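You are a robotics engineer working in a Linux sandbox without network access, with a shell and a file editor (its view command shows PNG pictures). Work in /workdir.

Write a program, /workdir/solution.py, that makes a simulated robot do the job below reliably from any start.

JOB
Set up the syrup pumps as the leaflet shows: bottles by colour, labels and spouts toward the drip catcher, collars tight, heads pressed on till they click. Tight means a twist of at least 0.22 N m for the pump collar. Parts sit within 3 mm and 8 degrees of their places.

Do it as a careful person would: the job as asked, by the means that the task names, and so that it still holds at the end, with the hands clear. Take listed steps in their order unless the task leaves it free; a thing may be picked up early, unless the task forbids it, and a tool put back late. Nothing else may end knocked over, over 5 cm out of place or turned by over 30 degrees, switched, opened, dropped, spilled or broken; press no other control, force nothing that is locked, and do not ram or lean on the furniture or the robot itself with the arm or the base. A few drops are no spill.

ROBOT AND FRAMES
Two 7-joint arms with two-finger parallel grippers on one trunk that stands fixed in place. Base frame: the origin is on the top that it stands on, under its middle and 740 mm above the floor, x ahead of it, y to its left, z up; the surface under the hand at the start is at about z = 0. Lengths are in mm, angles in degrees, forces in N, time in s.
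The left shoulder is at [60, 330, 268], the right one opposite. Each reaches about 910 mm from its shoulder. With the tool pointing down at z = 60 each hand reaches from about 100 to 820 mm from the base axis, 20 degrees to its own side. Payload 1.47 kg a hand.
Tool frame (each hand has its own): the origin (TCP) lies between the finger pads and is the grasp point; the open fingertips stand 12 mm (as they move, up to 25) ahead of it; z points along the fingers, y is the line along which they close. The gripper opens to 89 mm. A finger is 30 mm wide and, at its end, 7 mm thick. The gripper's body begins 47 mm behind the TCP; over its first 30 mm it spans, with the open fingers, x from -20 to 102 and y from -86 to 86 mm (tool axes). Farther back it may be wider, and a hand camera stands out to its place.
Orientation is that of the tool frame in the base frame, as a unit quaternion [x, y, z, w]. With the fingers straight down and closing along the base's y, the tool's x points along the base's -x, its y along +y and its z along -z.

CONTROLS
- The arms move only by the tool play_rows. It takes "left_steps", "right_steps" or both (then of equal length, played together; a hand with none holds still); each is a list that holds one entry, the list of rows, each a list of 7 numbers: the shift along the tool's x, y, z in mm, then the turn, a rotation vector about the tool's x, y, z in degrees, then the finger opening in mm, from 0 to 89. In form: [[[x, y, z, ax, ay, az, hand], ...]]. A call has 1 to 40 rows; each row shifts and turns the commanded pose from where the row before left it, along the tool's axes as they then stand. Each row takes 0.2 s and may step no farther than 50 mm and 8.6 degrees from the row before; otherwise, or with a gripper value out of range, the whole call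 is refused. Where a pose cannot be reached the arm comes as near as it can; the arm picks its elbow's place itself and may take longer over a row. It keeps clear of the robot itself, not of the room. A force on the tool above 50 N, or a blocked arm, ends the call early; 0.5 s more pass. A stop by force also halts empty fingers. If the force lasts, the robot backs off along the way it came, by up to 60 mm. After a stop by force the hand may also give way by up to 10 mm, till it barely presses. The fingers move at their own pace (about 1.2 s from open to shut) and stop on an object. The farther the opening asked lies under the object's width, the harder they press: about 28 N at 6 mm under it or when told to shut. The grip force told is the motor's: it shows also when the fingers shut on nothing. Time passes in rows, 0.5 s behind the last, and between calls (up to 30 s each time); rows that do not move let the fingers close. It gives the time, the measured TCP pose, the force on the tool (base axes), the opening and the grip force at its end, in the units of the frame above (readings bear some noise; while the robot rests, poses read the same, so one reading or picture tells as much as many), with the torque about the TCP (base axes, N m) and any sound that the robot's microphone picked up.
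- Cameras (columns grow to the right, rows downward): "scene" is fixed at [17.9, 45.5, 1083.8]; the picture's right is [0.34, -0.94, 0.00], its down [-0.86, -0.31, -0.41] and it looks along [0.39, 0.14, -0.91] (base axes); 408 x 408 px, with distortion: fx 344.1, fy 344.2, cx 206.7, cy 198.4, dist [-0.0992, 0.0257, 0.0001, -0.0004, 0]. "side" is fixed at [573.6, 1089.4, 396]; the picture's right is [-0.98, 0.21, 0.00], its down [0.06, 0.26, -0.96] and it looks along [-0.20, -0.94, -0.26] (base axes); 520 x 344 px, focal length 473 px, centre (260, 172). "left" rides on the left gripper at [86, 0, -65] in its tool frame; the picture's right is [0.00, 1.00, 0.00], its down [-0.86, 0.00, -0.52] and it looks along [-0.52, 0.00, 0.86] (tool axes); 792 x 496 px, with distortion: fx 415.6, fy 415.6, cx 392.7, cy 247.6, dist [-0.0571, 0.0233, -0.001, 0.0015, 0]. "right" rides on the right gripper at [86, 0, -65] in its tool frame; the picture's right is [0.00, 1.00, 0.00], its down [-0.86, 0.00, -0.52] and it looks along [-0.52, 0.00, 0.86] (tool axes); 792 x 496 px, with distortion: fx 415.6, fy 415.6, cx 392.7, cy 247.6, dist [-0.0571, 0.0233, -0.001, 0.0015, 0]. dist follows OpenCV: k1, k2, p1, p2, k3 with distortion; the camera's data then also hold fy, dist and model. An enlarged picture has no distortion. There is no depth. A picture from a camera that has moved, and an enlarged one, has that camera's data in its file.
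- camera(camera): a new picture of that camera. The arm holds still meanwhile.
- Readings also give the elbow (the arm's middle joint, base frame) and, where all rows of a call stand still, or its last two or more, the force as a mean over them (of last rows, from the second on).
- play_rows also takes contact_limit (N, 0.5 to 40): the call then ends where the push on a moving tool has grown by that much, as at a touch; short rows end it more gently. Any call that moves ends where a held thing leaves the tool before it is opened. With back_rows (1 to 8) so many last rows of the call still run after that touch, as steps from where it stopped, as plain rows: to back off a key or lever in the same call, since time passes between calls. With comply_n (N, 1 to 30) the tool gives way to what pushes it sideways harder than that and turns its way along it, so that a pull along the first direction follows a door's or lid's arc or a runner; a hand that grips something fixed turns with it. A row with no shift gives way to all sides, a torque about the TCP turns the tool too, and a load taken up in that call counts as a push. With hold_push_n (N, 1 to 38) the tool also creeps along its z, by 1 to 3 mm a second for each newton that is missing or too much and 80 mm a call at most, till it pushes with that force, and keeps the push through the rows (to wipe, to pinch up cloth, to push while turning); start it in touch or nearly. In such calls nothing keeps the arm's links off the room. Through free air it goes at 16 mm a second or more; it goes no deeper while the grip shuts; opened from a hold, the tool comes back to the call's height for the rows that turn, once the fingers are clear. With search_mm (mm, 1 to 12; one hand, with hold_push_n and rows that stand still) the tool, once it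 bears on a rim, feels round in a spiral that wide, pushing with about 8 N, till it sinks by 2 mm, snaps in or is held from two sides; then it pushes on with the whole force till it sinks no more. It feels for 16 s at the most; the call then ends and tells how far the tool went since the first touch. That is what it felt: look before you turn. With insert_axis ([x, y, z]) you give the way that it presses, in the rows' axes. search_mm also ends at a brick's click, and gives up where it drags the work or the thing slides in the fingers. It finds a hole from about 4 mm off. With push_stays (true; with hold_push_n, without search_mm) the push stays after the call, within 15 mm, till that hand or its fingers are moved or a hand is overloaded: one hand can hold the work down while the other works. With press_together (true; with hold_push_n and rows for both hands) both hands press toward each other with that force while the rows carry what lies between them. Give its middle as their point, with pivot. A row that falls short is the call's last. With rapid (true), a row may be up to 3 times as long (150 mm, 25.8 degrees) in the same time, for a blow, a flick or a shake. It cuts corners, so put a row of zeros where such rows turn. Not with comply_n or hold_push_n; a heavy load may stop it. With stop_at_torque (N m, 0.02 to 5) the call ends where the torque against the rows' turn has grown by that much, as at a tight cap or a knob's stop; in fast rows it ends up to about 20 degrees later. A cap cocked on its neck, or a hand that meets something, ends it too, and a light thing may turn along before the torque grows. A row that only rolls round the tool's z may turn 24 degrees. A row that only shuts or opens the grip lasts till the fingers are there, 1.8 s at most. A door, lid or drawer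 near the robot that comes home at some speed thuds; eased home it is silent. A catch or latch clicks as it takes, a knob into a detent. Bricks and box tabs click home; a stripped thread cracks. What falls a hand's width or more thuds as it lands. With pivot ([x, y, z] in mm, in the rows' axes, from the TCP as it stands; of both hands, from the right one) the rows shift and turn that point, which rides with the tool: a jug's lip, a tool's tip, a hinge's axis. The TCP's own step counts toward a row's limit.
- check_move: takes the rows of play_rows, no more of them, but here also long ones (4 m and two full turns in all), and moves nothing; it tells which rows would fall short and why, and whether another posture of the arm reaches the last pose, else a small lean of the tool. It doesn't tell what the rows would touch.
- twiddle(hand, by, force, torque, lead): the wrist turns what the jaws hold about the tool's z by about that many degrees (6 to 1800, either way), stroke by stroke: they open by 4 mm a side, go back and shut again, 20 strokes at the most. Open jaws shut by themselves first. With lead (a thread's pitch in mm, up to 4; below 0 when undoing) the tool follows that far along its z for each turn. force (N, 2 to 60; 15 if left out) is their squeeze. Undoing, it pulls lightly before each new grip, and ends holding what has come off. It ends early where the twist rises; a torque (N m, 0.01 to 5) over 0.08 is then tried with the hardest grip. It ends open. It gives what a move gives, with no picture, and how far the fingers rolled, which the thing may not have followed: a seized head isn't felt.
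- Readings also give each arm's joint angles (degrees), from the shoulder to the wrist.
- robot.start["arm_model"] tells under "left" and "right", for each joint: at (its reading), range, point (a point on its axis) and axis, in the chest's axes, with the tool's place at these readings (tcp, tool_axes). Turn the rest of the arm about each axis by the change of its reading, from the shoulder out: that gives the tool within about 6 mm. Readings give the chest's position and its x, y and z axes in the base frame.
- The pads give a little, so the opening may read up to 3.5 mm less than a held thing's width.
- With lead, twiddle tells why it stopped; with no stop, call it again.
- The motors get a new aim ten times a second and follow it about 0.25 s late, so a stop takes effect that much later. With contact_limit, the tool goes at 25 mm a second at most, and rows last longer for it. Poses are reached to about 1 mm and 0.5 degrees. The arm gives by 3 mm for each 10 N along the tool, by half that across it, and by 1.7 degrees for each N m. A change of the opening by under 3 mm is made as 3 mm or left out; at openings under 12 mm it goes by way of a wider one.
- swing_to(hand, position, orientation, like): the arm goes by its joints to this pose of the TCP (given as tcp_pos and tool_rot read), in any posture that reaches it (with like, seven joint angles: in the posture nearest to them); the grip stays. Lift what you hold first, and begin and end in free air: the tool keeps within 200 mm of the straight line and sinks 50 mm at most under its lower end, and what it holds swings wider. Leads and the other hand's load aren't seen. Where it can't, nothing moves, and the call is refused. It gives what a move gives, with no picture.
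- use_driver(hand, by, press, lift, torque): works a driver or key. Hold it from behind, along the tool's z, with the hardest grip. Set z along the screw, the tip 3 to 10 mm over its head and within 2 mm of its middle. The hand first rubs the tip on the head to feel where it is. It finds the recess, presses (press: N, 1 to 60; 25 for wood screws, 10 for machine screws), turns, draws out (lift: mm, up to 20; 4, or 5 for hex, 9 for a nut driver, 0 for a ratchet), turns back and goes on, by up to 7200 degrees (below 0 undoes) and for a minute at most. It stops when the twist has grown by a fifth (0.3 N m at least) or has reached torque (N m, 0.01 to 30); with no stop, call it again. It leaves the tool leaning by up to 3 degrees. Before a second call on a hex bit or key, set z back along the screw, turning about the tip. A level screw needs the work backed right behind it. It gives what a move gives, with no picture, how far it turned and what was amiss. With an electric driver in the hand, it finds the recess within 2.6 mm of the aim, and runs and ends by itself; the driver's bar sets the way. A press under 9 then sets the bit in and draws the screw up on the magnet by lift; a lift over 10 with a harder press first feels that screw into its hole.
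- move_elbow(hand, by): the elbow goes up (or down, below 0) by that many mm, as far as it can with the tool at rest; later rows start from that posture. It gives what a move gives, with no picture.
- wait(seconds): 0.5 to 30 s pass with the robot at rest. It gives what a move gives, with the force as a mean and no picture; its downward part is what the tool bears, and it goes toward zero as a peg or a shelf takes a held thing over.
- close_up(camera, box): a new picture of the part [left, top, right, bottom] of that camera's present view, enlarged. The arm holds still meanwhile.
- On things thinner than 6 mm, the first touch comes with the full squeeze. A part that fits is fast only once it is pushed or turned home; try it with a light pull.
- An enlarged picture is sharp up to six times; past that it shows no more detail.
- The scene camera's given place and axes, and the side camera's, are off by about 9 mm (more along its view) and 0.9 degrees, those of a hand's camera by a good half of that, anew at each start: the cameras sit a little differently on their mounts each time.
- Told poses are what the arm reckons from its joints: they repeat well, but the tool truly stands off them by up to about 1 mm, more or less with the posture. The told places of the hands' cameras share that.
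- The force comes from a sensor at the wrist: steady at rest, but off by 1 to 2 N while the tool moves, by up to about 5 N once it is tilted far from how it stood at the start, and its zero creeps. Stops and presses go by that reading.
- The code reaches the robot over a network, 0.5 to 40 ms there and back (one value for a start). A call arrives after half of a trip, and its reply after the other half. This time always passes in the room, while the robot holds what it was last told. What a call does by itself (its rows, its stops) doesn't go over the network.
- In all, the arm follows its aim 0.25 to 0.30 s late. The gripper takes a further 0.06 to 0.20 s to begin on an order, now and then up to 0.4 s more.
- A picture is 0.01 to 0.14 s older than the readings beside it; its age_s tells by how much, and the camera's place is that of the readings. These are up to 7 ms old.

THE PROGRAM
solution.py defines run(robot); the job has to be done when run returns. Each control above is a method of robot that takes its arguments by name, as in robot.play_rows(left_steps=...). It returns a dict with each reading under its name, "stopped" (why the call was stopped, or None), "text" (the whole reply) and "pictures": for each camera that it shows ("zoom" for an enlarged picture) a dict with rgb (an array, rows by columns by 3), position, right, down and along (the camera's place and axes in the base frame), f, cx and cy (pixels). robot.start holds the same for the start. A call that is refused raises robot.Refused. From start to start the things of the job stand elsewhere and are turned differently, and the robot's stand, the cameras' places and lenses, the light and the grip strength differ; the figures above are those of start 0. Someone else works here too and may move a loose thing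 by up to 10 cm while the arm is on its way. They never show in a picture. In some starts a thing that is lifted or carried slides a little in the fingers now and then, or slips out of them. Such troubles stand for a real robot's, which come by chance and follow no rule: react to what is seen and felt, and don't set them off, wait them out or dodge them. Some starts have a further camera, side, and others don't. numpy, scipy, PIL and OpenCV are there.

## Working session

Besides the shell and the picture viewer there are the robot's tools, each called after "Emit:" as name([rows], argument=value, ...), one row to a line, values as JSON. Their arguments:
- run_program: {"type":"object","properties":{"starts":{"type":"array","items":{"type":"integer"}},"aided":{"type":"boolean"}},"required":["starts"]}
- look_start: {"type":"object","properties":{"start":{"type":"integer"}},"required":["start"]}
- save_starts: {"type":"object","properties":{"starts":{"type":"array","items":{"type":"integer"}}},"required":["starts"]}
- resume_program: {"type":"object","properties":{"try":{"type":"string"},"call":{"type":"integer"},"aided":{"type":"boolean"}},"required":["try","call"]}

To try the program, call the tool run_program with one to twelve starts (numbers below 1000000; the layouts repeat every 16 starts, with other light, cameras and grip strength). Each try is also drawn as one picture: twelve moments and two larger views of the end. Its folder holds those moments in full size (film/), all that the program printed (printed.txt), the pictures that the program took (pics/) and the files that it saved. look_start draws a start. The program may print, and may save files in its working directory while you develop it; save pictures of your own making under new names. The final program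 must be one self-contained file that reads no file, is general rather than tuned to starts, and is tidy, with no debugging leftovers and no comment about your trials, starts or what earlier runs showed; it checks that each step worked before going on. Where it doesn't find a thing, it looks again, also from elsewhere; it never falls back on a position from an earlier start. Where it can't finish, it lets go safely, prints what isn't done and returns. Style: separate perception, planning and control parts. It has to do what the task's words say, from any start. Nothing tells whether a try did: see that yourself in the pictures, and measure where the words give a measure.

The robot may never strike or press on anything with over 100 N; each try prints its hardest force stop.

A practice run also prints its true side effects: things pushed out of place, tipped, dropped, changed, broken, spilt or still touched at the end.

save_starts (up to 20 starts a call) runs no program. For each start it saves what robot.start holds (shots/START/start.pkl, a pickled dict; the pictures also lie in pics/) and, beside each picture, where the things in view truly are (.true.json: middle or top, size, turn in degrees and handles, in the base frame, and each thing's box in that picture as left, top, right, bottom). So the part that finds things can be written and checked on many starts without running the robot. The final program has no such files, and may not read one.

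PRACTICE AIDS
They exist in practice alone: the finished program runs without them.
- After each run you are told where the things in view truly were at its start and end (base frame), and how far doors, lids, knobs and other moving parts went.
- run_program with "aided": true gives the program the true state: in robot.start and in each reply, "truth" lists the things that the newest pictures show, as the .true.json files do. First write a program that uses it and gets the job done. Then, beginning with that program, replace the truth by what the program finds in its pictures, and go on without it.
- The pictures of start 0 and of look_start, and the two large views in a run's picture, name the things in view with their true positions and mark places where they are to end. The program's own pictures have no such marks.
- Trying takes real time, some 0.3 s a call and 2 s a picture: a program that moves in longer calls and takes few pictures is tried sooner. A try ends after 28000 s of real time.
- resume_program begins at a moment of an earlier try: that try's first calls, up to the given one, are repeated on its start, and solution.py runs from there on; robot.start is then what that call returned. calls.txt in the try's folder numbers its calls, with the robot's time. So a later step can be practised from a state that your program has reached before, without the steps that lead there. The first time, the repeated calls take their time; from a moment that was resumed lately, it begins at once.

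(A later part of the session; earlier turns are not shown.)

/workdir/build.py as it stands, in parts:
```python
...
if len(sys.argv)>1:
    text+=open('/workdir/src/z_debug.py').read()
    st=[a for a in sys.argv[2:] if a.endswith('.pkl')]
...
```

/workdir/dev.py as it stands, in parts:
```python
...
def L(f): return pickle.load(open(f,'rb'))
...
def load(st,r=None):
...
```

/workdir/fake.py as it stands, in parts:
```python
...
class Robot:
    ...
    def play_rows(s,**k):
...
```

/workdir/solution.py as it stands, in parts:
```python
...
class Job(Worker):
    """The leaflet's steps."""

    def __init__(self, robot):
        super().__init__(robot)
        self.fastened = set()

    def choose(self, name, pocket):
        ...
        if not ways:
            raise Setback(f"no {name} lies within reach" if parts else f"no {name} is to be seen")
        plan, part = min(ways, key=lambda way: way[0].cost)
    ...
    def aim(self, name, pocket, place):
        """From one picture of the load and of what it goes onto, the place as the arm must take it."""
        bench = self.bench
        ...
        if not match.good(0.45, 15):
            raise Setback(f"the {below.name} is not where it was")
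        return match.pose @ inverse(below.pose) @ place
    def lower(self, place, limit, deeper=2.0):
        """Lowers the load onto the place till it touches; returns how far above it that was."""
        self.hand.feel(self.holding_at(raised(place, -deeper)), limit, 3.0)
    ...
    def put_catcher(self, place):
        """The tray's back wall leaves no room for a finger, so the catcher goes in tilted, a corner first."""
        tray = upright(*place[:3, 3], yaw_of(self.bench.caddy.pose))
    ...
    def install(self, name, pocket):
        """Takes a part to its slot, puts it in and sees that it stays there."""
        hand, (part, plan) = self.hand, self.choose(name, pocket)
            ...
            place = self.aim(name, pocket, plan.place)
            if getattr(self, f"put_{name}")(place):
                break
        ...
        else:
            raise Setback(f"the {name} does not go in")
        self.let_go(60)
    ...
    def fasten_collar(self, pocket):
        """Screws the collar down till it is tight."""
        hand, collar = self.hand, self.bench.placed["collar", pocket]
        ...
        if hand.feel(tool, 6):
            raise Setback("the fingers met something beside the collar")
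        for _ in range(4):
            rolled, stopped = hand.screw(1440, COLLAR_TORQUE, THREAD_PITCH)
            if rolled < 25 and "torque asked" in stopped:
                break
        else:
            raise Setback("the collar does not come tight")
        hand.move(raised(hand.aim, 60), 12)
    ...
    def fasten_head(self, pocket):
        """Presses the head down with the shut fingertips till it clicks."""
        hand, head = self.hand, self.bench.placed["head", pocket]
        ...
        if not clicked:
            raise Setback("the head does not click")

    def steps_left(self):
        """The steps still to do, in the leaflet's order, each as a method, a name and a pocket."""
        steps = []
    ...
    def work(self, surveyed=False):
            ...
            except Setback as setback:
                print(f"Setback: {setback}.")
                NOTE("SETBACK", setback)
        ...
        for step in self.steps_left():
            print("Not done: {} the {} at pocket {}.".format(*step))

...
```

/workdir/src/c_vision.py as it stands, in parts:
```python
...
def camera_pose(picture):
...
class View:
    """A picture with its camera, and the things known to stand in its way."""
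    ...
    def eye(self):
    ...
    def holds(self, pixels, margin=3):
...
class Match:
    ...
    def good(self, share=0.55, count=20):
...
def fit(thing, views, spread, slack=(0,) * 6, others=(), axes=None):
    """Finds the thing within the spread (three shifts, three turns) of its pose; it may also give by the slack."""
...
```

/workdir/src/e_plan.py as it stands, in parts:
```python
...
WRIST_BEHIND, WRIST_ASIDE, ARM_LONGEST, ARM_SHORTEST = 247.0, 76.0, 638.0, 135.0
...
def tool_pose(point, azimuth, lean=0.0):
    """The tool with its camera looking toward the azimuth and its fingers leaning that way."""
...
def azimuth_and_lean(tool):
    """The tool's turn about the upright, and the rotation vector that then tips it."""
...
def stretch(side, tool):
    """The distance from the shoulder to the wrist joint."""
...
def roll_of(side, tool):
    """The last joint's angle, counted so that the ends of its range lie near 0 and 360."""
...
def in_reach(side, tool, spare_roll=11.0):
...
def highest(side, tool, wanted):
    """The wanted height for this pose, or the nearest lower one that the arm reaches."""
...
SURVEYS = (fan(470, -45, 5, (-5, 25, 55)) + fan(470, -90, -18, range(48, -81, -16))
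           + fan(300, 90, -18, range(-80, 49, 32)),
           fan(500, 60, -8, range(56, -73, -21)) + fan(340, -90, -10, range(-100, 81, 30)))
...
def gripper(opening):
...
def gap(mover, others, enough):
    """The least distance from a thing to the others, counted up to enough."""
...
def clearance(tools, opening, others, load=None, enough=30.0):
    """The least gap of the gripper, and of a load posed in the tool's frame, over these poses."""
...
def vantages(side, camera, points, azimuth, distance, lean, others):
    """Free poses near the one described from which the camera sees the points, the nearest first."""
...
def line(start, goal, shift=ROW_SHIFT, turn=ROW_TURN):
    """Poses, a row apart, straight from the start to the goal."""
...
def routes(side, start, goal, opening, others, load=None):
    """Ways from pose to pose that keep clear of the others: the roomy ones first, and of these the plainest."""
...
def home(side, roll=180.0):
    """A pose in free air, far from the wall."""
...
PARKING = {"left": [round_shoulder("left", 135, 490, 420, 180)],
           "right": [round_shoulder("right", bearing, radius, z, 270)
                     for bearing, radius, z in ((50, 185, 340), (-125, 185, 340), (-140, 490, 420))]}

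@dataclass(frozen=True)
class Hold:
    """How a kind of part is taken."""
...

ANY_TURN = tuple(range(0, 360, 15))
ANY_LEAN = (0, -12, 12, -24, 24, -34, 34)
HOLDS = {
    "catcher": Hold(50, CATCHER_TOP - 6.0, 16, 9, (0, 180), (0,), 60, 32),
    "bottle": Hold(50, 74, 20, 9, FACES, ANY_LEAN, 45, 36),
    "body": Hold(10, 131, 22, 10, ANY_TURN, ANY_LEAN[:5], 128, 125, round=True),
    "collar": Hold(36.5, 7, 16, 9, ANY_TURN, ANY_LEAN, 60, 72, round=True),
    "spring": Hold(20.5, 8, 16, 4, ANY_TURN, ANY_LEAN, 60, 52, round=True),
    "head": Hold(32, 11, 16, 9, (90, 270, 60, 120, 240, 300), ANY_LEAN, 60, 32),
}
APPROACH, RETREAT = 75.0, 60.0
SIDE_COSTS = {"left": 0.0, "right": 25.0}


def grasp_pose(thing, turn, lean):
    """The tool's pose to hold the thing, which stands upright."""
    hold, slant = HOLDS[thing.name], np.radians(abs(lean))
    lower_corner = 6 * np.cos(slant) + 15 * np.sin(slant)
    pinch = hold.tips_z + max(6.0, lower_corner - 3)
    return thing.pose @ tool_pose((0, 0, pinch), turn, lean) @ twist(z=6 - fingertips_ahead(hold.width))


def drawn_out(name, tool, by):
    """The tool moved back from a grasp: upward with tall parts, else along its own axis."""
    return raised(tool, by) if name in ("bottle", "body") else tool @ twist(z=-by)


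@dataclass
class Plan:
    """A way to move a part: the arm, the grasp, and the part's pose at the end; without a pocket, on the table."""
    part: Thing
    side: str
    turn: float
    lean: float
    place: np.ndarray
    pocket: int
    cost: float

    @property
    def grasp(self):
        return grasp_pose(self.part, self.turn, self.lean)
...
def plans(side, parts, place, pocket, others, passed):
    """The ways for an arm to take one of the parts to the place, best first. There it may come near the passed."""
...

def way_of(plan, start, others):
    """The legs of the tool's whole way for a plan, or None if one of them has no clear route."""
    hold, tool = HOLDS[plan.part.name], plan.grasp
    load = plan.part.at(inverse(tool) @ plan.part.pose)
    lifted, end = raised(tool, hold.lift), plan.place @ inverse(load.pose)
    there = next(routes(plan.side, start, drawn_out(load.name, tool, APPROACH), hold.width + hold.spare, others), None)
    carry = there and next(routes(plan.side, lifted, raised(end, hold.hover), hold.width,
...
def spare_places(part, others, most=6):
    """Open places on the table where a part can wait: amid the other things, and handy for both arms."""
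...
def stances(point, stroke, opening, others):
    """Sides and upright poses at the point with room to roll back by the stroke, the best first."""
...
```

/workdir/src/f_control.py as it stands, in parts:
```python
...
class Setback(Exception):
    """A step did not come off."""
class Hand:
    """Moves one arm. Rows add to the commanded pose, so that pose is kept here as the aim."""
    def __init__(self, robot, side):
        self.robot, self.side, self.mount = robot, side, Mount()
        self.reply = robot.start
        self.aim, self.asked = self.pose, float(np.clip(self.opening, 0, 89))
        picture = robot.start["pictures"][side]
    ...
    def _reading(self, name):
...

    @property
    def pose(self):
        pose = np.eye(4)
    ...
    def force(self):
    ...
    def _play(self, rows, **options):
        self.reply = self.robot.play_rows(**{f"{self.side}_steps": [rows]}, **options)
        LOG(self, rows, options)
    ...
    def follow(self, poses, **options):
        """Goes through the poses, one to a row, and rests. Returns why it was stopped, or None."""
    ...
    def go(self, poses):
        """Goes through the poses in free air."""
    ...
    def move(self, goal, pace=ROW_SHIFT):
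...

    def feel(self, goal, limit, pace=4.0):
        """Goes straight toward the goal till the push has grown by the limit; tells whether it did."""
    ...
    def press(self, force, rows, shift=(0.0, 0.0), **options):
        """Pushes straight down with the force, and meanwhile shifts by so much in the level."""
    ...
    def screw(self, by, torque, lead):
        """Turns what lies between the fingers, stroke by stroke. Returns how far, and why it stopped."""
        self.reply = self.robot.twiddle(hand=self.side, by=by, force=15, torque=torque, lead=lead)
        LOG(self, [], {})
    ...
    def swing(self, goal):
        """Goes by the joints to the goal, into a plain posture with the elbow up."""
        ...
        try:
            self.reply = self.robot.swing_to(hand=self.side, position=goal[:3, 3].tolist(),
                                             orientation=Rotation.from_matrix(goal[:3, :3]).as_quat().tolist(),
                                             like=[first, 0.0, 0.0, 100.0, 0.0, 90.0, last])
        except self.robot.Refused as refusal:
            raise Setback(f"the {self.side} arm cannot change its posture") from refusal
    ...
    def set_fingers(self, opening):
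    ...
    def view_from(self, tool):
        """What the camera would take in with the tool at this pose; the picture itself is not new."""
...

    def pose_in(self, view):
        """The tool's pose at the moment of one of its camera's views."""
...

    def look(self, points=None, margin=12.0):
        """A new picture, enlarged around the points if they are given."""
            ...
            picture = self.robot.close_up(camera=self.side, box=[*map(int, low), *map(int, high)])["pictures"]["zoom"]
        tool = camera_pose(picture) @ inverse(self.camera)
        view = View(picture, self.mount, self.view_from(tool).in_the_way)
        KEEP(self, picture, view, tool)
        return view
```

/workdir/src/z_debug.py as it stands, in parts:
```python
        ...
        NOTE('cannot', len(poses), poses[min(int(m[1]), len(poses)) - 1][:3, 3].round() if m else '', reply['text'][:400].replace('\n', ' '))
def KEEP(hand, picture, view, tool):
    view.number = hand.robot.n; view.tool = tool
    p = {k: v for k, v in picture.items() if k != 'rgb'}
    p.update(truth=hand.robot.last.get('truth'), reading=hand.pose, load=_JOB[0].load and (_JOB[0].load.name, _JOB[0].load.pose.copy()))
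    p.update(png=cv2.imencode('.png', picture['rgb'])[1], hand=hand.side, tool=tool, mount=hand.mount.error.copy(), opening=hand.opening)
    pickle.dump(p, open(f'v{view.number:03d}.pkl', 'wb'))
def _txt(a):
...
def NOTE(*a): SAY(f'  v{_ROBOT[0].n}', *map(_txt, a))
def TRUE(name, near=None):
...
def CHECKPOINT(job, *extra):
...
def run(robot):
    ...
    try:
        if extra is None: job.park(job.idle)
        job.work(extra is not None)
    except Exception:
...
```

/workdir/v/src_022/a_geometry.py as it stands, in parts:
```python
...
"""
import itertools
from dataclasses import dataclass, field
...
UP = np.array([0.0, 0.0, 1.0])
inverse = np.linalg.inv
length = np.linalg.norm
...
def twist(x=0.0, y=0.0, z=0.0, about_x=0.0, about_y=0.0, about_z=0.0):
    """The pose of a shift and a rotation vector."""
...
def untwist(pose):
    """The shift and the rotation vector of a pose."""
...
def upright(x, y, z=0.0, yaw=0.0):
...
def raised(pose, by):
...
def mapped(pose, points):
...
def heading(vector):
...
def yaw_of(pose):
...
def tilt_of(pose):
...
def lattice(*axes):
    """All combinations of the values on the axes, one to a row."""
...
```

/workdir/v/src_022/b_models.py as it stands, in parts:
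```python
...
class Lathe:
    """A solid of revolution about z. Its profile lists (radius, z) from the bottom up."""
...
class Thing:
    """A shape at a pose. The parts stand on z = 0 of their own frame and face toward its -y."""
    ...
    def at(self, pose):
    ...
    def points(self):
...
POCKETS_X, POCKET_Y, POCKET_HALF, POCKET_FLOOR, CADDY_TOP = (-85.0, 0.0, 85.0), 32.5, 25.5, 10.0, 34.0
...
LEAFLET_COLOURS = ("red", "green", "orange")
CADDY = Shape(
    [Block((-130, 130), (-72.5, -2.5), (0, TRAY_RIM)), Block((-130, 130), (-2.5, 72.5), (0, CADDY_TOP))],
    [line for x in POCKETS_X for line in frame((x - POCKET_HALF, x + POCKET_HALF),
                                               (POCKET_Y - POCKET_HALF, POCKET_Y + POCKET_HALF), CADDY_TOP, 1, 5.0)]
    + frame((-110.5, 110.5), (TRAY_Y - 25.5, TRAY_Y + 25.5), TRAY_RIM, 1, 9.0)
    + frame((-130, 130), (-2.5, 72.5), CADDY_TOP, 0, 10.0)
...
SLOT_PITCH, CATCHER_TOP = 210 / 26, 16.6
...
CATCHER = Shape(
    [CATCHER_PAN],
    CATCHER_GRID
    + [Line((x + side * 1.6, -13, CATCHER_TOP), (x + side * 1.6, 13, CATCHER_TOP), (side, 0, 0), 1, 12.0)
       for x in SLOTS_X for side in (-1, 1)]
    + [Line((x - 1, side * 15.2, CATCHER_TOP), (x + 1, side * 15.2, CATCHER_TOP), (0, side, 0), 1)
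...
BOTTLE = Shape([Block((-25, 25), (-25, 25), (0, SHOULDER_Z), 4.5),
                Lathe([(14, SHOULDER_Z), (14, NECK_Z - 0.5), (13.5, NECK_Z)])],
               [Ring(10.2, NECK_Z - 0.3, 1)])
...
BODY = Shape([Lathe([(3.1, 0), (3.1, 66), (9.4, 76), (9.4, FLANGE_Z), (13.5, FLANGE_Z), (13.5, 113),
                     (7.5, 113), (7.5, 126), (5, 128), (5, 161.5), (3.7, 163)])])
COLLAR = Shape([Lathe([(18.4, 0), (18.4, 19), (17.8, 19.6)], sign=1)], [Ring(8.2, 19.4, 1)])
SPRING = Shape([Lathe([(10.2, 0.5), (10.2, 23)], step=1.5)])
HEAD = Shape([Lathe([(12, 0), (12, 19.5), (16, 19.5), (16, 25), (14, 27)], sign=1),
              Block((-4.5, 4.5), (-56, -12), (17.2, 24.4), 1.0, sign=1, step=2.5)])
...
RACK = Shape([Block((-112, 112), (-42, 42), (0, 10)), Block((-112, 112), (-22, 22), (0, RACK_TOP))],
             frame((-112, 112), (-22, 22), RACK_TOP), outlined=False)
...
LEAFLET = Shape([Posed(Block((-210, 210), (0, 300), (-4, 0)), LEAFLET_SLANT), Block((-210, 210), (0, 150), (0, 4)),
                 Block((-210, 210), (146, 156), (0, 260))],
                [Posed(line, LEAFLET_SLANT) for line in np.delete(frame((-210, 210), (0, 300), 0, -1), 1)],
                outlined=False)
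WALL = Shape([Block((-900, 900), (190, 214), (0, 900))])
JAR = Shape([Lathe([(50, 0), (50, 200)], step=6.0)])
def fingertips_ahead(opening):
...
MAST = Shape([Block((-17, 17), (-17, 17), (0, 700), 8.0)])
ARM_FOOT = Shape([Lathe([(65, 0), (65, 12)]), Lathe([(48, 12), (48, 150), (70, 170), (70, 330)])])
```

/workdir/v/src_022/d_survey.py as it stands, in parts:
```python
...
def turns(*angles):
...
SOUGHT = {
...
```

```bash
cd /workdir && python3 - <<'E'
p='src/f_control.py'; s=open(p).read()
s=s.replace('''        self.reply = robot.start
        self.aim, self.asked''','''        self._read(robot.start)
        self.aim, self.asked''')
a=s.index('    @property\n    def pose('); b=s.index('    @property\n    def opening')
s=s[:a]+'''    def _read(self, reply):
        self.reply, self.pose = reply, np.eye(4)
        self.pose[:3, :3] = Rotation.from_quat(self._reading("tool_rot")).as_matrix()
        self.pose[:3, 3] = self._reading("tcp_pos")

'''+s[b:]
s=s.replace('''self.reply = self.robot.play_rows(**{f"{self.side}_steps": [rows]}, **options)''','''self._read(self.robot.play_rows(**{f"{self.side}_steps": [rows]}, **options))''')
s=s.replace('''self.reply = self.robot.twiddle(hand=self.side, by=by, force=15, torque=torque, lead=lead)''','''self._read(self.robot.twiddle(hand=self.side, by=by, force=15, torque=torque, lead=lead))''')
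s=s.replace('''            self.reply = self.robot.swing_to(hand=self.side, position=goal[:3, 3].tolist(),
                                             orientation=Rotation.from_matrix(goal[:3, :3]).as_quat().tolist(),
                                             like=[first, 0.0, 0.0, 100.0, 0.0, 90.0, last])
''','''            self._read(self.robot.swing_to(hand=self.side, position=goal[:3, 3].tolist(),
                                           orientation=Rotation.from_matrix(goal[:3, :3]).as_quat().tolist(),
                                           like=[first, 0.0, 0.0, 100.0, 0.0, 90.0, last]))
''')
a=s.index('    def pose_in('); b=s.index('    def look(')
s=s[:a]+s[b:]
s=s.replace('''        tool = camera_pose(picture) @ inverse(self.camera)
        view = View(picture, self.mount, self.view_from(tool).in_the_way)
        KEEP(self, picture, view, tool)
        return view
''','''        KEEP(self, picture)
        self.pose = camera_pose(picture) @ inverse(self.camera)
        return View(picture, self.mount, self.view_from(self.pose).in_the_way)
''')
s=s.replace('''    def feel(self, goal''','''    def rise(self, z, pace=15.0):
        """Goes straight up toward the height, as far as the arm gets."""
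        if (by := highest(self.side, self.aim, z) - self.aim[2, 3]) > 1:
            self.follow(line(self.aim, raised(self.aim, by), pace))

    def feel(self, goal''')
open(p,'w').write(s)
s=open('src/z_debug.py').read()
s=s.replace("""def KEEP(hand, picture, view, tool):
    view.number = hand.robot.n; view.tool = tool
""","""def KEEP(hand, picture):
    tool = camera_pose(picture) @ inverse(hand.camera)
""").replace("v{view.number:03d}","v{hand.robot.n:03d}")
s=s.replace("        if extra is None: job.park(job.idle)\n","        if extra is None: job.make_room()\n")
open('src/z_debug.py','w').write(s)
E
cat > src/g_job.py <<'E'


# =============================================================================
# Control: looking, taking and carrying
# =============================================================================

ABOVE_ALL = 350.0


class Worker:
    """One arm at work among the things on the bench, while the other stays out of its way."""

    def __init__(self, robot):
        self.hand, self.idle = Hand(robot, "left"), Hand(robot, "right")
        self.bench = Bench()
        self.load = None        # the part in the fingers, posed in the tool's frame
        self.origin = None      # where it was taken from

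    @property
    def carried(self):
        return self.load.at(self.hand.pose @ self.load.pose)

    def obstacles(self, *without):
        return self.bench.things(*without) + ROBOT

    def try_routes(self, hand, goal):
        """Goes to the goal by a clear route that the arm can follow; tells whether there was one."""
        for poses in itertools.islice(routes(hand.side, hand.aim, goal, hand.asked, self.obstacles(), self.load), 5):
            if hand.can_follow(poses):
                hand.go(poses)
                return True
        NOTE("no route", goal[:3, 3])
        return False

    def straighten(self):
        """Brings the arm back into its plain posture, in free air."""
        hand = self.hand
        goal = home(hand.side, np.clip(roll_of(hand.side, hand.aim), 60, 300))
        if not self.try_routes(hand, goal):
            hand.rise(goal[2, 3])
        if hand.pose[2, 3] > ABOVE_ALL - 10:
            hand.swing(goal)

    def reach(self, goal):
        """Goes to the goal, if need be in another posture; tells whether the arm got there."""
        if self.try_routes(self.hand, goal):
            return True
        if not self.hand.contorted:
            return False
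        self.straighten()
        return self.try_routes(self.hand, goal)

    def travel(self, goal):
        if not self.reach(goal):
            raise Setback(f"the {self.hand.side} arm has no clear way")

    def park(self):
        for goal in PARKING[self.hand.side]:
            self.travel(goal)
        self.hand, self.idle = self.idle, self.hand

    def make_room(self):
        """Lifts both hands above all things, and takes the right arm out of the way."""
        for hand in (self.hand, self.idle):
            hand.rise(ABOVE_ALL)
        self.hand, self.idle = self.idle, self.hand
        self.park()

    def use(self, side):
        """Makes this arm the one at work."""
        if side != self.hand.side:
            self.travel(home(self.hand.side))
            self.park()
            for goal in [*PARKING[side][-2::-1], home(side)]:
                self.travel(goal)
        if self.hand.contorted:
            self.straighten()

    def look_at(self, points, azimuth, distance, lean=0.0, margin=15.0):
        """Goes to where the camera sees the points, and returns that view; None if it gets to no such place."""
        hand = self.hand
        hand.asked = 89.0
        for tool in itertools.islice(vantages(hand.side, hand.camera, points, azimuth, distance, lean,
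                                              self.obstacles()), 3):
            if self.reach(tool):
                return hand.look(points, margin)
        return None

    def calibrate(self):
        """Looks at the caddy from all sides to learn how the camera sits; returns the views."""
        mount, caddy = self.hand.mount, self.bench.caddy
        inward = heading(SHOULDERS[self.hand.side] - caddy.middle)
        top = mapped(caddy.pose, lattice((-130, 0, 130), (-72, 0, 72), [CADDY_TOP + 1]))
        views = [self.look_at(top, inward + turn, distance, lean, 30.0) for turn, distance, lean
                 in ((125, 400, 0), (65, 300, -20), (0, 430, 10), (0, 260, 0), (-65, 420, -20), (-125, 300, 0))]
        views, before = [view for view in views if view], mount.error
        for spread in (4.0,) if before.any() else (18.0, 4.0):
            match = calibrate(mount, views, caddy, spread, self.bench.things(caddy))
        NOTE("calibrated", mount.error, match, len(views))
        if not match.good(0.72):
            mount.error = before
            raise Setback("the caddy does not show clearly")
        self.bench.move_station(upright(*match.pose[:2, 3], 0, yaw_of(match.pose)))
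        return views

    def read_tags(self, views):
        """Which colour goes into which pocket; where the tags do not show, the leaflet's order stands."""
        caddy, others = self.bench.caddy, self.bench.things(self.bench.caddy)
        view = self.look_at(mapped(caddy.pose, np.vstack(TAGS) - (0, 1, 0)), yaw_of(caddy.pose) + 90, 280)
        self.bench.colours = pocket_colours(caddy, [view] if view else views, others) or LEAFLET_COLOURS

    def read_label(self, bottle, views):
        """Turns the bottle's frame so that its -y side is the labelled one."""
        others, views = self.bench.things(bottle), list(views)
        faces = labelled_faces(bottle, views, others)
        for turn in FACES:
            if label_turn(faces) is None and (turn not in faces or len(faces) == len(FACES)):
                side = bottle.pose @ twist(about_z=turn)
                if view := self.look_at(mapped(side, LABEL_PATCHES.reshape(-1, 3) - (0, 1, 0)), yaw_of(side) + 90, 230,
                                        margin=45.0):
                    views.append(view)
                    faces = labelled_faces(bottle, views, others)
        if (turn := label_turn(faces)) is None:
            raise Setback(f"the {bottle.colour} bottle's label does not show")
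        bottle.pose = bottle.pose @ twist(about_z=turn)

    def survey(self):
        """Looks over the whole table, and again from elsewhere while anything is missing."""
        bench, views, first = self.bench, [], not self.bench.placed
        self.use("left")
        self.hand.asked = 89.0
        for poses in SURVEYS:
            views += [self.hand.look() for tool in poses if self.reach(tool)]
            if found := bench.find_caddy(views) if first else bench.find_station(views):
                bench.take_stock(views)
                if not bench.missing():
                    break
        if not found:
            raise Setback("the caddy does not show")
        if first:
            self.read_tags(views + self.calibrate())
        for bottle in [part for part in bench.loose if part.name == "bottle"]:
            self.read_label(bottle, views)

    def sight(self, thing, spread, view=None, guesses=turns(0)):
        """The thing's match from where the hand is, near the pose at which it is expected."""
        view = view or self.hand.look(thing.points, 6 + max(spread[:3]))
        others = self.bench.things(thing) + ([self.carried] if self.load else [])
        match = max((fit(thing.at(thing.pose @ guess), [view], spread, others=others) for guess in guesses),
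                    key=lambda match: match.share)
        NOTE("sight", thing.name, match, untwist(inverse(thing.pose) @ match.pose))
        return match

    def check_load(self, view=None):
        """Makes sure that the part is still in the fingers, and finds how it sits there."""
        hand, name = self.hand, self.load.name
        if not hand.grips or abs(hand.opening - HOLDS[name].width) > 4:
            raise Setback(f"the {name} is not in the fingers")
        view = view or hand.look(self.carried.points, 10)
        pinch = hand.pose @ twist(z=fingertips_ahead(hand.opening) - 6)
        match = fit(self.carried, [view], (2, 0, 0, 0, 0, 0), (0, 0.5, 0.3, 0.3, 1, 0.3), axes=pinch)
        NOTE("in hand", name, match, untwist(inverse(pinch) @ match.pose @ inverse(self.carried.pose) @ pinch), TRUE(name, self.carried.middle))
        if not match.good(0.7):
            slid = fit(self.carried, [view], (6, 0, 6, 0, 8, 0), (0, 0.5, 0, 0.5, 0, 0.5), axes=pinch)
            NOTE("slid", name, slid, untwist(inverse(pinch) @ slid.pose @ inverse(self.carried.pose) @ pinch))
            match = slid if slid.share > match.share + 0.1 else match
        if not match.good(0.35, 10):
            raise Setback(f"the {name} does not sit in the fingers as it should")
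        self.load.pose = inverse(hand.pose) @ match.pose

    def take(self, plan):
        hand, part, hold = self.hand, plan.part, HOLDS[plan.part.name]
        hand.asked = hold.width + hold.spare
        self.travel(drawn_out(part.name, plan.grasp, APPROACH))
        match = self.sight(part, (3.5, 3.5, 0, 0, 0, 0 if hold.round else 4),
                           guesses=SOUGHT["catcher"].guesses if part.name == "catcher" else turns(0))
        if not match.good(0.5):
            raise Setback(f"the {part.name} is not where it was")
        part.pose = match.pose
        hand.move(drawn_out(part.name, plan.grasp, 55))
        if hand.feel(plan.grasp, 6):
            raise Setback(f"the fingers met something beside the {part.name}")
        hand.set_fingers(hold.width - hold.squeeze)
        if not hand.grips or abs(hand.opening - hold.width) > 4:
            hand.set_fingers(hold.width + hold.spare)
            raise Setback(f"the fingers did not close on the {part.name}")
        self.load, self.origin = part.at(inverse(hand.pose) @ part.pose), part.pose
        self.load.pose[1, 3] = 0
        self.bench.loose.remove(part)
        hand.move(raised(hand.aim, hold.lift), 15)
        self.check_load()

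    def holding_at(self, pose):
        """The tool's pose that brings the load to this pose."""
        return pose @ inverse(self.load.pose)

    def let_go(self):
        """Opens the fingers a little and draws the hand back."""
        hand, name = self.hand, self.load.name
        hand.set_fingers(HOLDS[name].width + (5 if name == "catcher" else 10))
        self.load = None
        hand.move(hand.aim @ twist(z=-RETREAT) if name == "catcher" else raised(hand.aim, RETREAT), 12)

    def set_down(self, place):
        """Carries the load to a place on the table and leaves it there."""
        self.travel(self.holding_at(raised(place, HOLDS[self.load.name].lift)))
        self.check_load()
        self.hand.feel(self.holding_at(raised(place, -4)), 4)
        self.bench.loose.append(self.load.at(place))
        self.let_go()

    def back_off(self):
        """After a setback: lifts the hand clear, and puts back what it still holds."""
        if not self.hand.grips:
            self.load = None
        self.hand.rise(self.hand.aim[2, 3] + 130)
        if self.load:
            self.set_down(self.origin)
E
cat > src/h_steps.py <<'E'


# =============================================================================
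# The job
# =============================================================================

COLLAR_START, THREAD_PITCH, COLLAR_TORQUE = 134.0, 3.0, 0.3
HEAD_RESTS = 177.0
CATCHER_WAY = ((-2, 1.5, 18, 8, 1.2), (-2, 1.5, 8.3, 8, 1.2), (0.7, 0, 8.3, 8, 1.2), (0.5, 0, 5.5, 8, 0),
               (0.3, -1, 5, 8, 0))


class Job(Worker):
    """The leaflet's steps."""

    def __init__(self, robot):
        super().__init__(robot)
        self.fastened = set()

    def direct_plans(self, side, parts, pocket):
        bench, name = self.bench, parts[0].name
        passed = [bench.caddy] if name == "catcher" else bench.stack(pocket)
        return plans(side, parts, bench.place_of(name, pocket), pocket, self.obstacles(), [*passed, *parts])

    def first_possible(self, found):
        """The first of the plans that its arm can carry out; that arm is then at work."""
        for side in dict.fromkeys(plan.side for plan in found):
            self.use(side)
            for plan in [plan for plan in found if plan.side == side][:30]:
                if (legs := way_of(plan, self.hand.aim, self.obstacles())) and self.hand.can_follow(*legs):
                    NOTE("plan", plan.part, side, plan.turn, plan.lean, plan.pocket, plan.cost)
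                    return plan
                NOTE("not possible", plan.part, side, plan.turn, plan.lean, plan.cost, bool(legs))
        return None

    def choose(self, name):
        """The best way to fill a slot with a part of this kind, or else to move one to a better place."""
        bench = self.bench
        pockets = [slot[1] for slot in SLOTS if slot[0] == name and slot not in bench.placed]
        choices = {pocket: [part for part in bench.loose if part.name == name and part.colour in ("", bench.colours[pocket])]
                   for pocket in (pockets if name == "bottle" else pockets[:1])}
        choices = {pocket: parts for pocket, parts in choices.items() if parts}
        if not choices:
            raise Setback(f"no {name} is to be seen")
        for pocket, parts in choices.items():
            found = [plan for side in SIDE_COSTS for plan in self.direct_plans(side, parts, pocket)]
            if plan := self.first_possible(sorted(found, key=lambda plan: plan.cost)):
                return plan
            for part in parts if name != "body" else ():
                for spot, turn in itertools.product(spare_places(part, self.obstacles()), turns(0, 90, 180, 270)):
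                    onward = [plan.cost for side in SIDE_COSTS
                              for plan in self.direct_plans(side, [part.at(spot @ turn)], pocket)]
                    if min(onward, default=np.inf) < 50:
                        found = [plan for side in SIDE_COSTS
                                 for plan in plans(side, [part], spot @ turn, None, self.obstacles(), [part])]
                        if plan := self.first_possible(sorted(found, key=lambda plan: plan.cost)):
                            return plan
        raise Setback(f"no {name} lies within reach")

    def aim(self, name, pocket, place):
        """From one picture of the load and of what it goes onto, the place as the arm must take it."""
        bench = self.bench
        below = bench.caddy if name in ("catcher", "bottle") else bench.placed["bottle" if name == "body" else "body", pocket]
        spot = mapped(place, self.load.shape.points * (1, 1, 0)) if below is bench.caddy else below.points[below.points[:, 2] > 100]
        view = self.hand.look(np.vstack([self.carried.points, spot]), 60 if below is bench.caddy else 12)
        self.check_load(view)
        match = self.sight(below, (3, 3, 0, 0, 0, 0 if below.name == "body" else 1.5), view)
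        if not match.good(0.45, 15):
            raise Setback(f"the {below.name} is not where it was")
        return match.pose @ inverse(below.pose) @ place

    def lower(self, place, limit, deeper=3.0):
        """Lowers the load onto the place till it touches; returns how far above it that was."""
        self.hand.feel(self.holding_at(raised(place, -deeper)), limit, 3.0)
        NOTE("lowered", untwist(inverse(place) @ self.carried.pose), self.hand.force)
        return self.carried.pose[2, 3] - place[2, 3]

    def put_catcher(self, place):
        """The tray's back wall leaves no room for a finger, so the catcher goes in tilted, a corner first."""
        tray = upright(*place[:3, 3], yaw_of(self.bench.caddy.pose))
        flip = twist(about_z=180 * round(yaw_of(inverse(tray) @ place) / 180))
        for step, pace in zip(CATCHER_WAY, (10, 2, 1, 1, 1)):
            self.hand.move(self.holding_at(place @ flip @ twist(*step) @ flip), pace)
        return True

    def put_bottle(self, place):
        self.hand.move(self.holding_at(raised(place, 29)), 6)
        if self.lower(place, 4) > 12:
            self.hand.press(8, 12, search_mm=3)
            return self.lower(place, 4) < 4
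        return self.carried.pose[2, 3] < place[2, 3] + 4

    def put_body(self, place):
        self.hand.move(self.holding_at(raised(place, 118)), 6)
        return self.lower(place, 3) < 3

    def put_collar(self, place):
        self.hand.move(self.holding_at(raised(place, 68)), 6)
        return self.lower(raised(place, COLLAR_START - place[2, 3]), 3, 1.0) < 6.5

    def put_spring(self, place):
        self.hand.move(self.holding_at(raised(place, 49)), 6)
        return self.lower(place, 3) < 4

    def put_head(self, place):
        self.hand.move(self.holding_at(raised(place, 24)), 6)
        if self.lower(place, 3) > 17.5:
            return False
        self.hand.press(13, 10)
        NOTE("pressed", untwist(inverse(place) @ self.carried.pose), self.hand.force)
        return self.carried.pose[2, 3] < HEAD_RESTS + 4

    def install(self, name):
        """Takes a part to its slot, puts it in and sees that it stays there."""
        plan = self.choose(name)
        hand, hover, pocket = self.hand, HOLDS[name].hover, plan.pocket
        if not hand.mount.error.any():
            self.calibrate()
        self.take(plan)
        if pocket is None:
            self.set_down(plan.place)
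            return
        self.travel(self.holding_at(raised(plan.place, hover)))
        for _ in range(3):
            place = self.aim(name, pocket, plan.place)
            if getattr(self, f"put_{name}")(place):
                break
            hand.move(self.holding_at(raised(place, hover)), 10)
        else:
            raise Setback(f"the {name} does not go in")
        self.let_go()
        rests = {"collar": COLLAR_START, "head": HEAD_RESTS}.get(name, place[2, 3])
        part = plan.part.at(raised(place, rests - place[2, 3]))
        match = self.sight(part, (1.5, 1.5, 4, 0, 0, 0 if HOLDS[name].round else 3))
        NOTE("placed", name, pocket, TRUE(name, place[:, 3]))
        self.bench.placed[name, pocket] = part

    def stand_over(self, point, stroke, opening, pocket):
        """Brings a hand above the point, upright and with room for the stroke; returns its pose at the point."""
        for side, tool in stances(point, stroke, opening, self.obstacles(*self.bench.stack(pocket)))[:12]:
            self.use(side)
            hand, above = self.hand, raised(tool, 45)
            hand.asked = opening
            there = next(routes(side, hand.aim, above, opening, self.obstacles()), None)
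            if there and hand.can_follow(there, [tool], line(tool, tool @ twist(about_z=stroke))):
                self.travel(above)
                return tool
        raise Setback("no hand has room above the pump")

    def fasten_collar(self, pocket):
        """Screws the collar down till it is tight."""
        collar = self.bench.placed["collar", pocket]
        tool = self.stand_over(collar.pose[:3, 3] + UP * 32.2, 92, 54, pocket)
        hand, match = self.hand, self.sight(collar, (2.5, 2.5, 0, 0, 0, 0))
        tool[:2, 3] = match.pose[:2, 3]
        if hand.feel(tool, 6):
            raise Setback("the fingers met something beside the collar")
        for _ in range(4):
            rolled, stopped = hand.screw(1440, COLLAR_TORQUE, THREAD_PITCH)
            if rolled < 25 and "torque asked" in stopped:
                break
        else:
            raise Setback("the collar does not come tight")
        hand.move(raised(hand.aim, RETREAT), 12)
        collar.pose[2, 3] = SEATS_Z["collar"]
        self.sight(collar, (1.5, 1.5, 4, 0, 0, 0))
        NOTE("fastened", TRUE("collar", collar.pose[:, 3]))

    def fasten_head(self, pocket):
        """Presses the head down with the shut fingertips till it clicks."""
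        head = self.bench.placed["head", pocket]
        tool = self.stand_over(head.pose[:3, 3] + UP * (HEAD.height + 24), 0, 50, pocket)
        hand = self.hand
        hand.set_fingers(0)
        hand.feel(raised(tool, -6), 4, 3.0)
        while "snap" not in hand.heard and hand.force[2] < 46 and hand.pose[2, 3] > tool[2, 3] - 14:
            astray = tool[:2, 3] - hand.pose[:2, 3]
            hand.follow([twist(*0.7 * astray, -2.5 if hand.force[2] < 22 else -1.5) @ hand.aim])
        clicked = "snap" in hand.heard
        hand.move(raised(tool, 8), 4)
        hand.asked = 60.0
        hand.move(raised(tool, 45), 8)
        head.pose[2, 3] = SEATS_Z["head"]
        self.sight(head, (1.5, 1.5, 4, 0, 0, 5))
        NOTE("fastened", TRUE("head", head.pose[:, 3]))
        if not clicked:
            raise Setback("the head does not click")

    def steps_left(self):
        """The steps still to do, in the leaflet's order, each as a method, a name and a pocket."""
        steps = []
        for slot in SLOTS:
            if slot not in self.bench.placed:
                steps.append(("install", slot[0]))
            if slot[0] in ("collar", "head") and slot not in self.fastened:
                steps.append(("fasten", *slot))
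        return steps

    def fasten(self, name, pocket):
        (self.fasten_collar if name == "collar" else self.fasten_head)(pocket)
        self.fastened.add((name, pocket))

    def work(self, surveyed=False):
        tries = collections.Counter()
        while (steps := self.steps_left()) and tries[len(steps)] < 3:
            tries[len(steps)] += 1
            try:
                if not surveyed:
                    self.survey()
                    surveyed = True
                CHECKPOINT(self)
                NOTE("step", steps[0])
                getattr(self, steps[0][0])(*steps[0][1:])
            except Setback as setback:
                print(f"Setback: {setback}.")
                NOTE("SETBACK", setback)
                surveyed = False
                self.back_off()
        self.travel(home(self.hand.side))
        NOTE("END", len(steps))
        if steps:
            print("Not done:", len(steps), steps[0])


def run(robot):
    job = Job(robot)
    job.make_room()
    job.work()
E
sed -i 's/^import itertools$/import collections\nimport itertools/' src/a_geometry.py
sed -i 's/^SLOTS = .*/SLOTS = [("catcher", 1), *itertools.product(SEATS_Z, (1, 0, 2))]/' src/d_survey.py
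cat > x/p1.py <<'E'
"plans and routes for whole jobs, offline"
import sys; sys.path.insert(0,'/workdir')
import dev
from dev import *
dev.NOTE=lambda *a:None
SH=dict(caddy=CADDY,catcher=CATCHER,bottle=BOTTLE,body=BODY,collar=COLLAR,spring=SPRING,head=HEAD,rack=RACK,wall=WALL,leaflet=LEAFLET,jar=JAR)
class H:
    def can_follow(s,*a): return True
def use(j,side):
    if side!=j.hand.side: j.hand.side=side; j.hand.aim=home(side)
Job.use=use
for st in map(int,sys.argv[1:]):
    B=L(f'v/bench{st}.pkl'); j=object.__new__(Job); b=j.bench=Bench(); j.hand=H(); j.hand.side='left'; j.hand.aim=SURVEYS[0][-1]; t0=time.time()
    b.caddy=Thing('caddy',CADDY,B['caddy']); b.loose=[Thing(n,SH[n],p,c) for n,p,c in B['loose']]; b.fixtures=[Thing(n,SH[n],p) for n,p in B['fix']]
    for t in b.loose:
        tt=sorted([u for u in B['T'] if t.name in u['name']],key=lambda u:length(t.pose[:2,3]-u['centre'][:2]))[0]
        if t.name=='bottle': t.pose=upright(*t.pose[:3,3],tt['yaw'])
    out=[]
    while len(b.placed)<16 and len(out)<24:
        name=[s for s in SLOTS if s not in b.placed][0][0]
        try: plan=j.choose(name)
        except Setback as e: out.append(f'{name}:NONE'); break
        j.hand.aim=way_of(plan,j.hand.aim,j.obstacles())[-1][-1]; b.loose.remove(plan.part)
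        if plan.pocket is None: b.loose.append(plan.part.at(plan.place))
        else: b.placed[name,plan.pocket]=plan.part.at(plan.place)
        out.append(f'{name[:2]}{plan.cost:.0f}'+(f'/L{plan.lean}' if plan.lean else '')+('/R' if plan.side=='right' else '')+(f'/STAGE{plan.place[:2,3].round()}' if plan.pocket is None else ''))
        if name=='collar' and not stances(plan.place[:3,3]+UP*41,92,54,j.obstacles(*b.stack(plan.pocket))): out.append('NOSTANCE')
    print(st,*out,f'{time.time()-t0:.0f}s',flush=True)
E
(python3 x/d4.py 12 | tail -2; python3 x/p1.py 0 2 4 6 8 10 12 14) > v/o1 2>&1 & python3 x/p1.py 1 3 5 7 9 11 13 15 > v/o2 2>&1; wait; cat v/o1 v/o2 | cut -c1-250
```

```text
== 12 leaflet 0.64 0.40 0.63 0.40 0.58 0.35 0.30 0.56 0.36 0.46 0.36 0.90|jar 0.56 0.00 0.00|rack 0.83 0.28 0.35 0.36 0.32 0.36 0.23 0.34 0.67|bodies 0.78 0.76 0.81|bottle 0.77 0.71 0.59 0.00 0.13|catcher 0.90 0.22 0.24|head 0.88 0.87 0.75 0.00 0.00|
 [] r [-0.04, 1.42, -0.0] -1; g [-0.03, 1.42] 1; o [-0.05, -0.19, 1.65] -2; tags 7.83 100.06 23.41|err 2.5 True 460 ca13 bo11 bo29/L-34 bo4 bo5 bo10 bo9 co6 co12 co8/L12 sp5 sp10 sp2 he4 he10 he17 65s
2 catcher:NONE 0s
4 ca4 bo12/L-12 bo13 bo4 bo4 bo11/L-12 bo11/L-12 co2 co8 co8/L12 sp2 sp6 sp8/L12 he2 he5 he10 56s
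6 ca7 bo8 bo4 bottle:NONE 37s
8 ca18 bo9 bo6 bo7 bo2 bo8 bo14/L-12 co2 co8/L12 co14/L24 sp2 sp2 sp2 he2 he5 he6 47s
10 ca4 bo5 bo10 bo6 bo2 bo2 bo7 co2 co3 co11/L12 sp2 sp3 sp5 he3 he7 he19/L12 42s
12 ca4 bo4 bo7 bo13/L12 bo2 bo2 bo2 co8/L12 co8/L12 co8/L12 sp3 sp8/L12 sp14/L24 he2 he3 he11 42s
14 ca3 bo2 bo3 bo10 bo2 bo2 bo6 co2 co6 co8/L12 sp2 sp2 sp8/L12 he3 he4 he15 61s
1 ca7 bo4 bo2 bo5 bo2 bo2 bo2 co4 co8/L12 co12/L12 sp2 sp2 sp5 he2 he2 he17 68s
3 ca5 bo10/L-12 bo5 bo4 bo2 bo4 bo9/L-12 co2 co5 co8/L12 sp2 sp8/L12 sp8/L12 he2 he3 he11 54s
5 ca4 bo6 bo7 bo3 bo2 bo5 bo9/L-12 co2 co3 co14/L24 sp2 sp2 sp8/L12 he2 he4 he11 55s
7 ca5 bo6 bo7 bo4 bo2 bo8 bo13/L-12 co2 co8/L12 co9 sp4 sp12/L12 sp14/L24 he2 he2 he9 46s
9 ca15 bo6 bo14 bo5 bo2 bo7 bo9/L-12 co3 co9/L12 co11 sp2 sp7 sp32/L12 he4 he6 he6 48s
11 ca4 bo11/L-12 bo12 bo2 bo2 bo12/L-12 bo14/L-12 co2 co8 co9/L12 sp2 sp7 sp2 he4 he8 he11 46s
13 ca3 bo24/L-24 bo4 bo3 bo2 bo5 bo10/L-12 co2 co2 co4 sp3 sp4 sp8/L12 he2 he4 he10/L12 48s
15 ca13 bo4 bo3 bo4 bo6 bo9 bo11/L-12 co2 co2 co6 sp2 sp4 sp8/L12 he3 he4 he6 59s
```

```bash
cd /workdir && cat > x/p2.py <<'E'
import sys; sys.path.insert(0,'/workdir')
import dev
from dev import *
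SH=dict(caddy=CADDY,catcher=CATCHER,bottle=BOTTLE,body=BODY,collar=COLLAR,spring=SPRING,head=HEAD,rack=RACK,wall=WALL,leaflet=LEAFLET,jar=JAR)
def bench(st):
    B=L(f'v/bench{st}.pkl'); b=Bench()
    b.caddy=Thing('caddy',CADDY,B['caddy']); b.loose=[Thing(n,SH[n],p,c) for n,p,c in B['loose']]; b.fixtures=[Thing(n,SH[n],p) for n,p in B['fix']]
    for t in b.loose:
        tt=sorted([u for u in B['T'] if t.name in u['name']],key=lambda u:length(t.pose[:2,3]-u['centre'][:2]))[0]
        if t.name=='bottle': t.pose=upright(*t.pose[:3,3],tt['yaw'])
    return b
def info(side,t,turn,lean,others,op,up):
    g=grasp_pose(t,turn,lean); w=[g,raised(g,up)]
    return f'{side[0]} t{turn} l{lean} st {stretch(side,w[0]):.0f}/{stretch(side,w[1]):.0f} roll {roll_of(side,g):.0f} '+' '.join(f'{o.name}{c:.0f}' for o in others if o is not t and (c:=clearance(w,op,[o]))<15)
if __name__=='__main__':
    b=bench(2); c=[t for t in b.loose if t.name=='catcher'][0]; O=b.things(b.caddy)+ROBOT
    print(c.pose[:3,3],b.place_of('catcher',1)[:3,3],yaw_of(b.caddy.pose))
    for side in SIDE_COSTS:
        for turn in (0,180): print(info(side,c,turn,0,O,66,75),'|',info(side,c.at(b.place_of('catcher',1)),turn,0,O,60,60))
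    b=bench(6); c=max([t for t in b.loose if t.name=='bottle'],key=lambda t:t.pose[0,3]); O=b.things()+ROBOT; print(c.pose[:3,3],yaw_of(c.pose),c.colour)
    for turn in FACES:
        for lean in (0,12,24,34,-12,-24,-34):
            if stretch('left',grasp_pose(c,turn,lean))<680: print(info('left',c,turn,lean,O,70,75))
E
python3 x/p2.py
```

```text
[ 255.2 -184.5   -0. ] [188.6 261.2   8. ] -123.13584123696009
l t0 l0 st 474/482 roll 114  | l t0 l0 st 72/106 roll 265 arm-3
l t180 l0 st 474/482 roll 294  | l t180 l0 st 72/106 roll 85 arm-3
r t0 l0 st 168/188 roll 8  | r t0 l0 st 529/535 roll 159 arm-3
r t180 l0 st 168/188 roll 188  | r t180 l0 st 529/535 roll 339 arm-3
[817.9 474.   -0. ] 177.0 green
l t0 l-12 st 646/657 roll 165 rack1
l t0 l-24 st 599/607 roll 163 body11 rack-6
l t0 l-34 st 566/570 roll 160 body3 rack-11
l t90 l-24 st 679/689 roll 265 body12 rack3
l t90 l-34 st 675/682 roll 268 body8 rack-4
l t180 l12 st 646/657 roll 345 rack1
l t180 l24 st 599/607 roll 343 body11 rack-6
l t180 l34 st 566/570 roll 340 body3 rack-11
l t270 l24 st 679/689 roll 85 body12 rack3
l t270 l34 st 675/682 roll 88 body8 rack-4
```

```bash
cd /workdir && python3 - <<'E'
p='src/e_plan.py'; s=open(p).read()
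a=s.index('@dataclass(frozen=True)\nclass Hold'); b=s.index('def way_of(')
s=s[:a]+'''ANY_TURN = tuple(range(0, 360, 15))
ANY_LEAN = (0, -12, 12, -24, 24, -34, 34)


@dataclass(frozen=True)
class Hold:
    """How a kind of part is taken."""
    width: float            # between the pads
    tips_z: float           # height on the part down to which the fingertips reach
    spare: float            # the opening exceeds the width by this on the way in
    squeeze: float          # and lies under it by this to hold
    lift: float             # how far the part is drawn out
    hover: float            # how far above its place it is brought
    alike: tuple            # turns of the part that come to the same
    turns: tuple = ANY_TURN             # of the tool against the part
    leans: tuple = ANY_LEAN
    shifts: tuple = ((0, 0),)           # along the part's x and z

    @property
    def round(self):
        return self.alike == ANY_TURN

    def grasps(self):
        """The tool's poses in the part's frame, each with a cost for being less sure than the plain one."""
        for (along, higher), lean, turn in itertools.product(self.shifts, self.leans, self.turns):
            lower_corner = 6 * np.cos(np.radians(lean)) + 15 * np.sin(np.radians(abs(lean)))
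            pinch = tool_pose((along, 0, self.tips_z + higher + max(6.0, lower_corner - 3)), turn, lean)
            yield pinch @ twist(z=6 - fingertips_ahead(self.width)), 0.5 * abs(lean) + 0.3 * abs(along) + higher


HOLDS = {
    "catcher": Hold(50, CATCHER_TOP - 6, 16, 9, 60, 32, (0, 180), (0, 180), (0,), ((0, 0), (-60, 0), (60, 0))),
    "bottle": Hold(50, 74, 20, 9, 45, 36, (0,), FACES, shifts=((0, 0), (0, 14))),
    "body": Hold(10, 131, 22, 10, 128, 125, ANY_TURN, leans=ANY_LEAN[:5]),
    "collar": Hold(36.5, 7, 16, 9, 60, 72, ANY_TURN),
    "spring": Hold(20.5, 8, 16, 4, 60, 52, ANY_TURN),
    "head": Hold(32, 11, 16, 9, 60, 32, (0,), (90, 270, 60, 120, 240, 300)),
}
APPROACH, RETREAT = 75.0, 60.0
SIDE_COSTS = {"left": 0.0, "right": 25.0}


def drawn_out(name, tool, by):
    """The tool moved back from a grasp: upward with tall parts, else along its own axis."""
    return raised(tool, by) if name in ("bottle", "body") else tool @ twist(z=-by)


@dataclass
class Plan:
    """A way to move a part: the arm, the grasp in the part's frame, and the part's pose at the end."""
    part: Thing
    side: str
    held: np.ndarray
    place: np.ndarray
    pocket: int             # None if the place is on the table
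    cost: float

    @property
    def grasp(self):
        return self.part.pose @ self.held


def tightness(gap_left):
    return 60 * np.exp(-gap_left / 5)


def crowding(side, tool):
    """A cost that grows as the wrist comes near the other arm's shoulder."""
    other = SHOULDERS["right" if side == "left" else "left"]
    return 0.1 * max(260 - length(mapped(tool, (0, 0, -WRIST_BEHIND)) - other), 0)


def pick_cost(side, part, tool, others):
    """What it costs to take the part with the tool at this pose; None if that can't be done."""
    hold = HOLDS[part.name]
    way = [drawn_out(part.name, tool, by) for by in (0, 25, 50, max(hold.lift, APPROACH))]
    if not all(in_reach(side, pose) for pose in (way[0], way[-1])):
        return None
    kept = clearance([*way, raised(tool, hold.lift)], hold.width + hold.spare, others, enough=25.0)
    if kept < 1 or gap(Thing("palm", gripper(hold.width + hold.spare), tool), [part], 5.0) < 0:
        return None
    return (tightness(kept) + 0.15 * max(stretch(side, way[-1]) - 590, 0) + crowding(side, tool)
            + 0.01 * abs(roll_of(side, tool) - 180))


def place_cost(side, hold, tool, others):
    """What it costs to let a part go with the tool at this pose; None if that can't be done."""
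    way = [raised(tool, by) for by in (0, 30, max(hold.hover, RETREAT))]
    if not all(in_reach(side, pose, 14.0) for pose in (way[0], way[-1])):
        return None
    kept = clearance(way, hold.width + 10, others, enough=20.0)
    if kept < 1:
        return None
    return (tightness(kept) + 0.15 * max(stretch(side, way[-1]) - 570, 0) + 0.1 * max(260 - stretch(side, tool), 0)
            + crowding(side, tool))


def plans(parts, place, pocket, others, passed):
    """The ways to take one of the parts to the place, best first. There the hand may come near the passed things."""
    hold, found, ends = HOLDS[parts[0].name], [], {}
    around = [other for other in others if other not in (*passed, *parts)]
    for side, part, (held, doubt) in itertools.product(SIDE_COSTS, parts, hold.grasps()):
        tool, ways = part.pose @ held, []
        if (pick := pick_cost(side, part, tool, [other for other in others if other is not part])) is None:
            continue
        for spin in turns(*hold.alike):
            key, end = (side, *np.round(spin @ held, 2).ravel()), place @ spin @ held
            if key not in ends:
                ends[key] = place_cost(side, hold, end, around)
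            if ends[key] is not None:
                cost = SIDE_COSTS[side] + doubt + pick + ends[key] + 0.02 * abs(roll_of(side, end) - roll_of(side, tool))
                ways.append(Plan(part, side, held, place @ spin, pocket, cost))
        found += sorted(ways, key=lambda plan: plan.cost)[:1]
    return sorted(found, key=lambda plan: plan.cost)


'''+s[b:]
s=s.replace('''    load = plan.part.at(inverse(tool) @ plan.part.pose)
    lifted, end = raised(tool, hold.lift), plan.place @ inverse(load.pose)
''','''    load, lifted, end = plan.part.at(inverse(plan.held)), raised(tool, hold.lift), plan.place @ plan.held
''')
open(p,'w').write(s)
p='src/h_steps.py'; s=open(p).read()
s=s.replace('''    def direct_plans(self, side, parts, pocket):''','''    def direct_plans(self, parts, pocket):''')
s=s.replace('''plans(side, parts, bench.place_of(name, pocket), pocket, self.obstacles(), [*passed, *parts])''','''plans(parts, bench.place_of(name, pocket), pocket, self.obstacles(), passed)''')
s=s.replace('side, plan.turn, plan.lean, plan.pocket, plan.cost)','side, HELD(plan), plan.pocket, plan.cost)').replace('side, plan.turn, plan.lean, plan.cost, bool','side, HELD(plan), plan.cost, bool')
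a=s.index('            found = [plan for side in SIDE_COSTS for plan in self.direct'); b=s.index('        raise Setback(f"no {name} lies')
s=s[:a]+'''            if plan := self.first_possible(self.direct_plans(parts, pocket)):
                return plan
            for part in parts if name != "body" else ():
                for spot, turn in itertools.product(spare_places(part, self.obstacles()), turns(*FACES)):
                    onward = self.direct_plans([part.at(spot @ turn)], pocket)
                    if onward and onward[0].cost < 50 and (
                            plan := self.first_possible(plans([part], spot @ turn, None, self.obstacles(), []))):
                        return plan
'''+s[b:]
open(p,'w').write(s)
p='src/b_models.py'; s=open(p).read()
s=s.replace('Lathe([(48, 12), (48, 150), (70, 170), (70, 330)])','Lathe([(50, 12), (50, 330)])'); open(p,'w').write(s)
open('src/z_debug.py','a').write('''def HELD(plan): return f't{azimuth_and_lean(plan.held)[0]:.0f} l{180-tilt_of(plan.held):.0f} {plan.held[:3,3].round()}'
''')
s=open('x/p1.py').read().replace("(f'/L{plan.lean}' if plan.lean else '')","(f'/L{l}' if (l:=round(180-tilt_of(plan.held))) else '')").replace("class H:","dev.HELD=lambda p:0\nclass H:"); open('x/p1.py','w').write(s)
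E
python3 x/p1.py 2 > v/o1 2>&1 & python3 x/p1.py 6 > v/o2 2>&1; wait; cat v/o1 v/o2 | cut -c1-250
```

```text
2 ca39/R bo12 bo11 bo12 bo7 bo5 bo11 co9 co11 co12/L12 sp7 sp5 sp8 he5 he14/L12 he6 61s
6 ca7 bo72/L24 bo8 bo4 bo5 bo10/L12 bo13/L12 co2 co3 co5 sp2 sp2 sp8/L12 he2 he4 he16 50s
```

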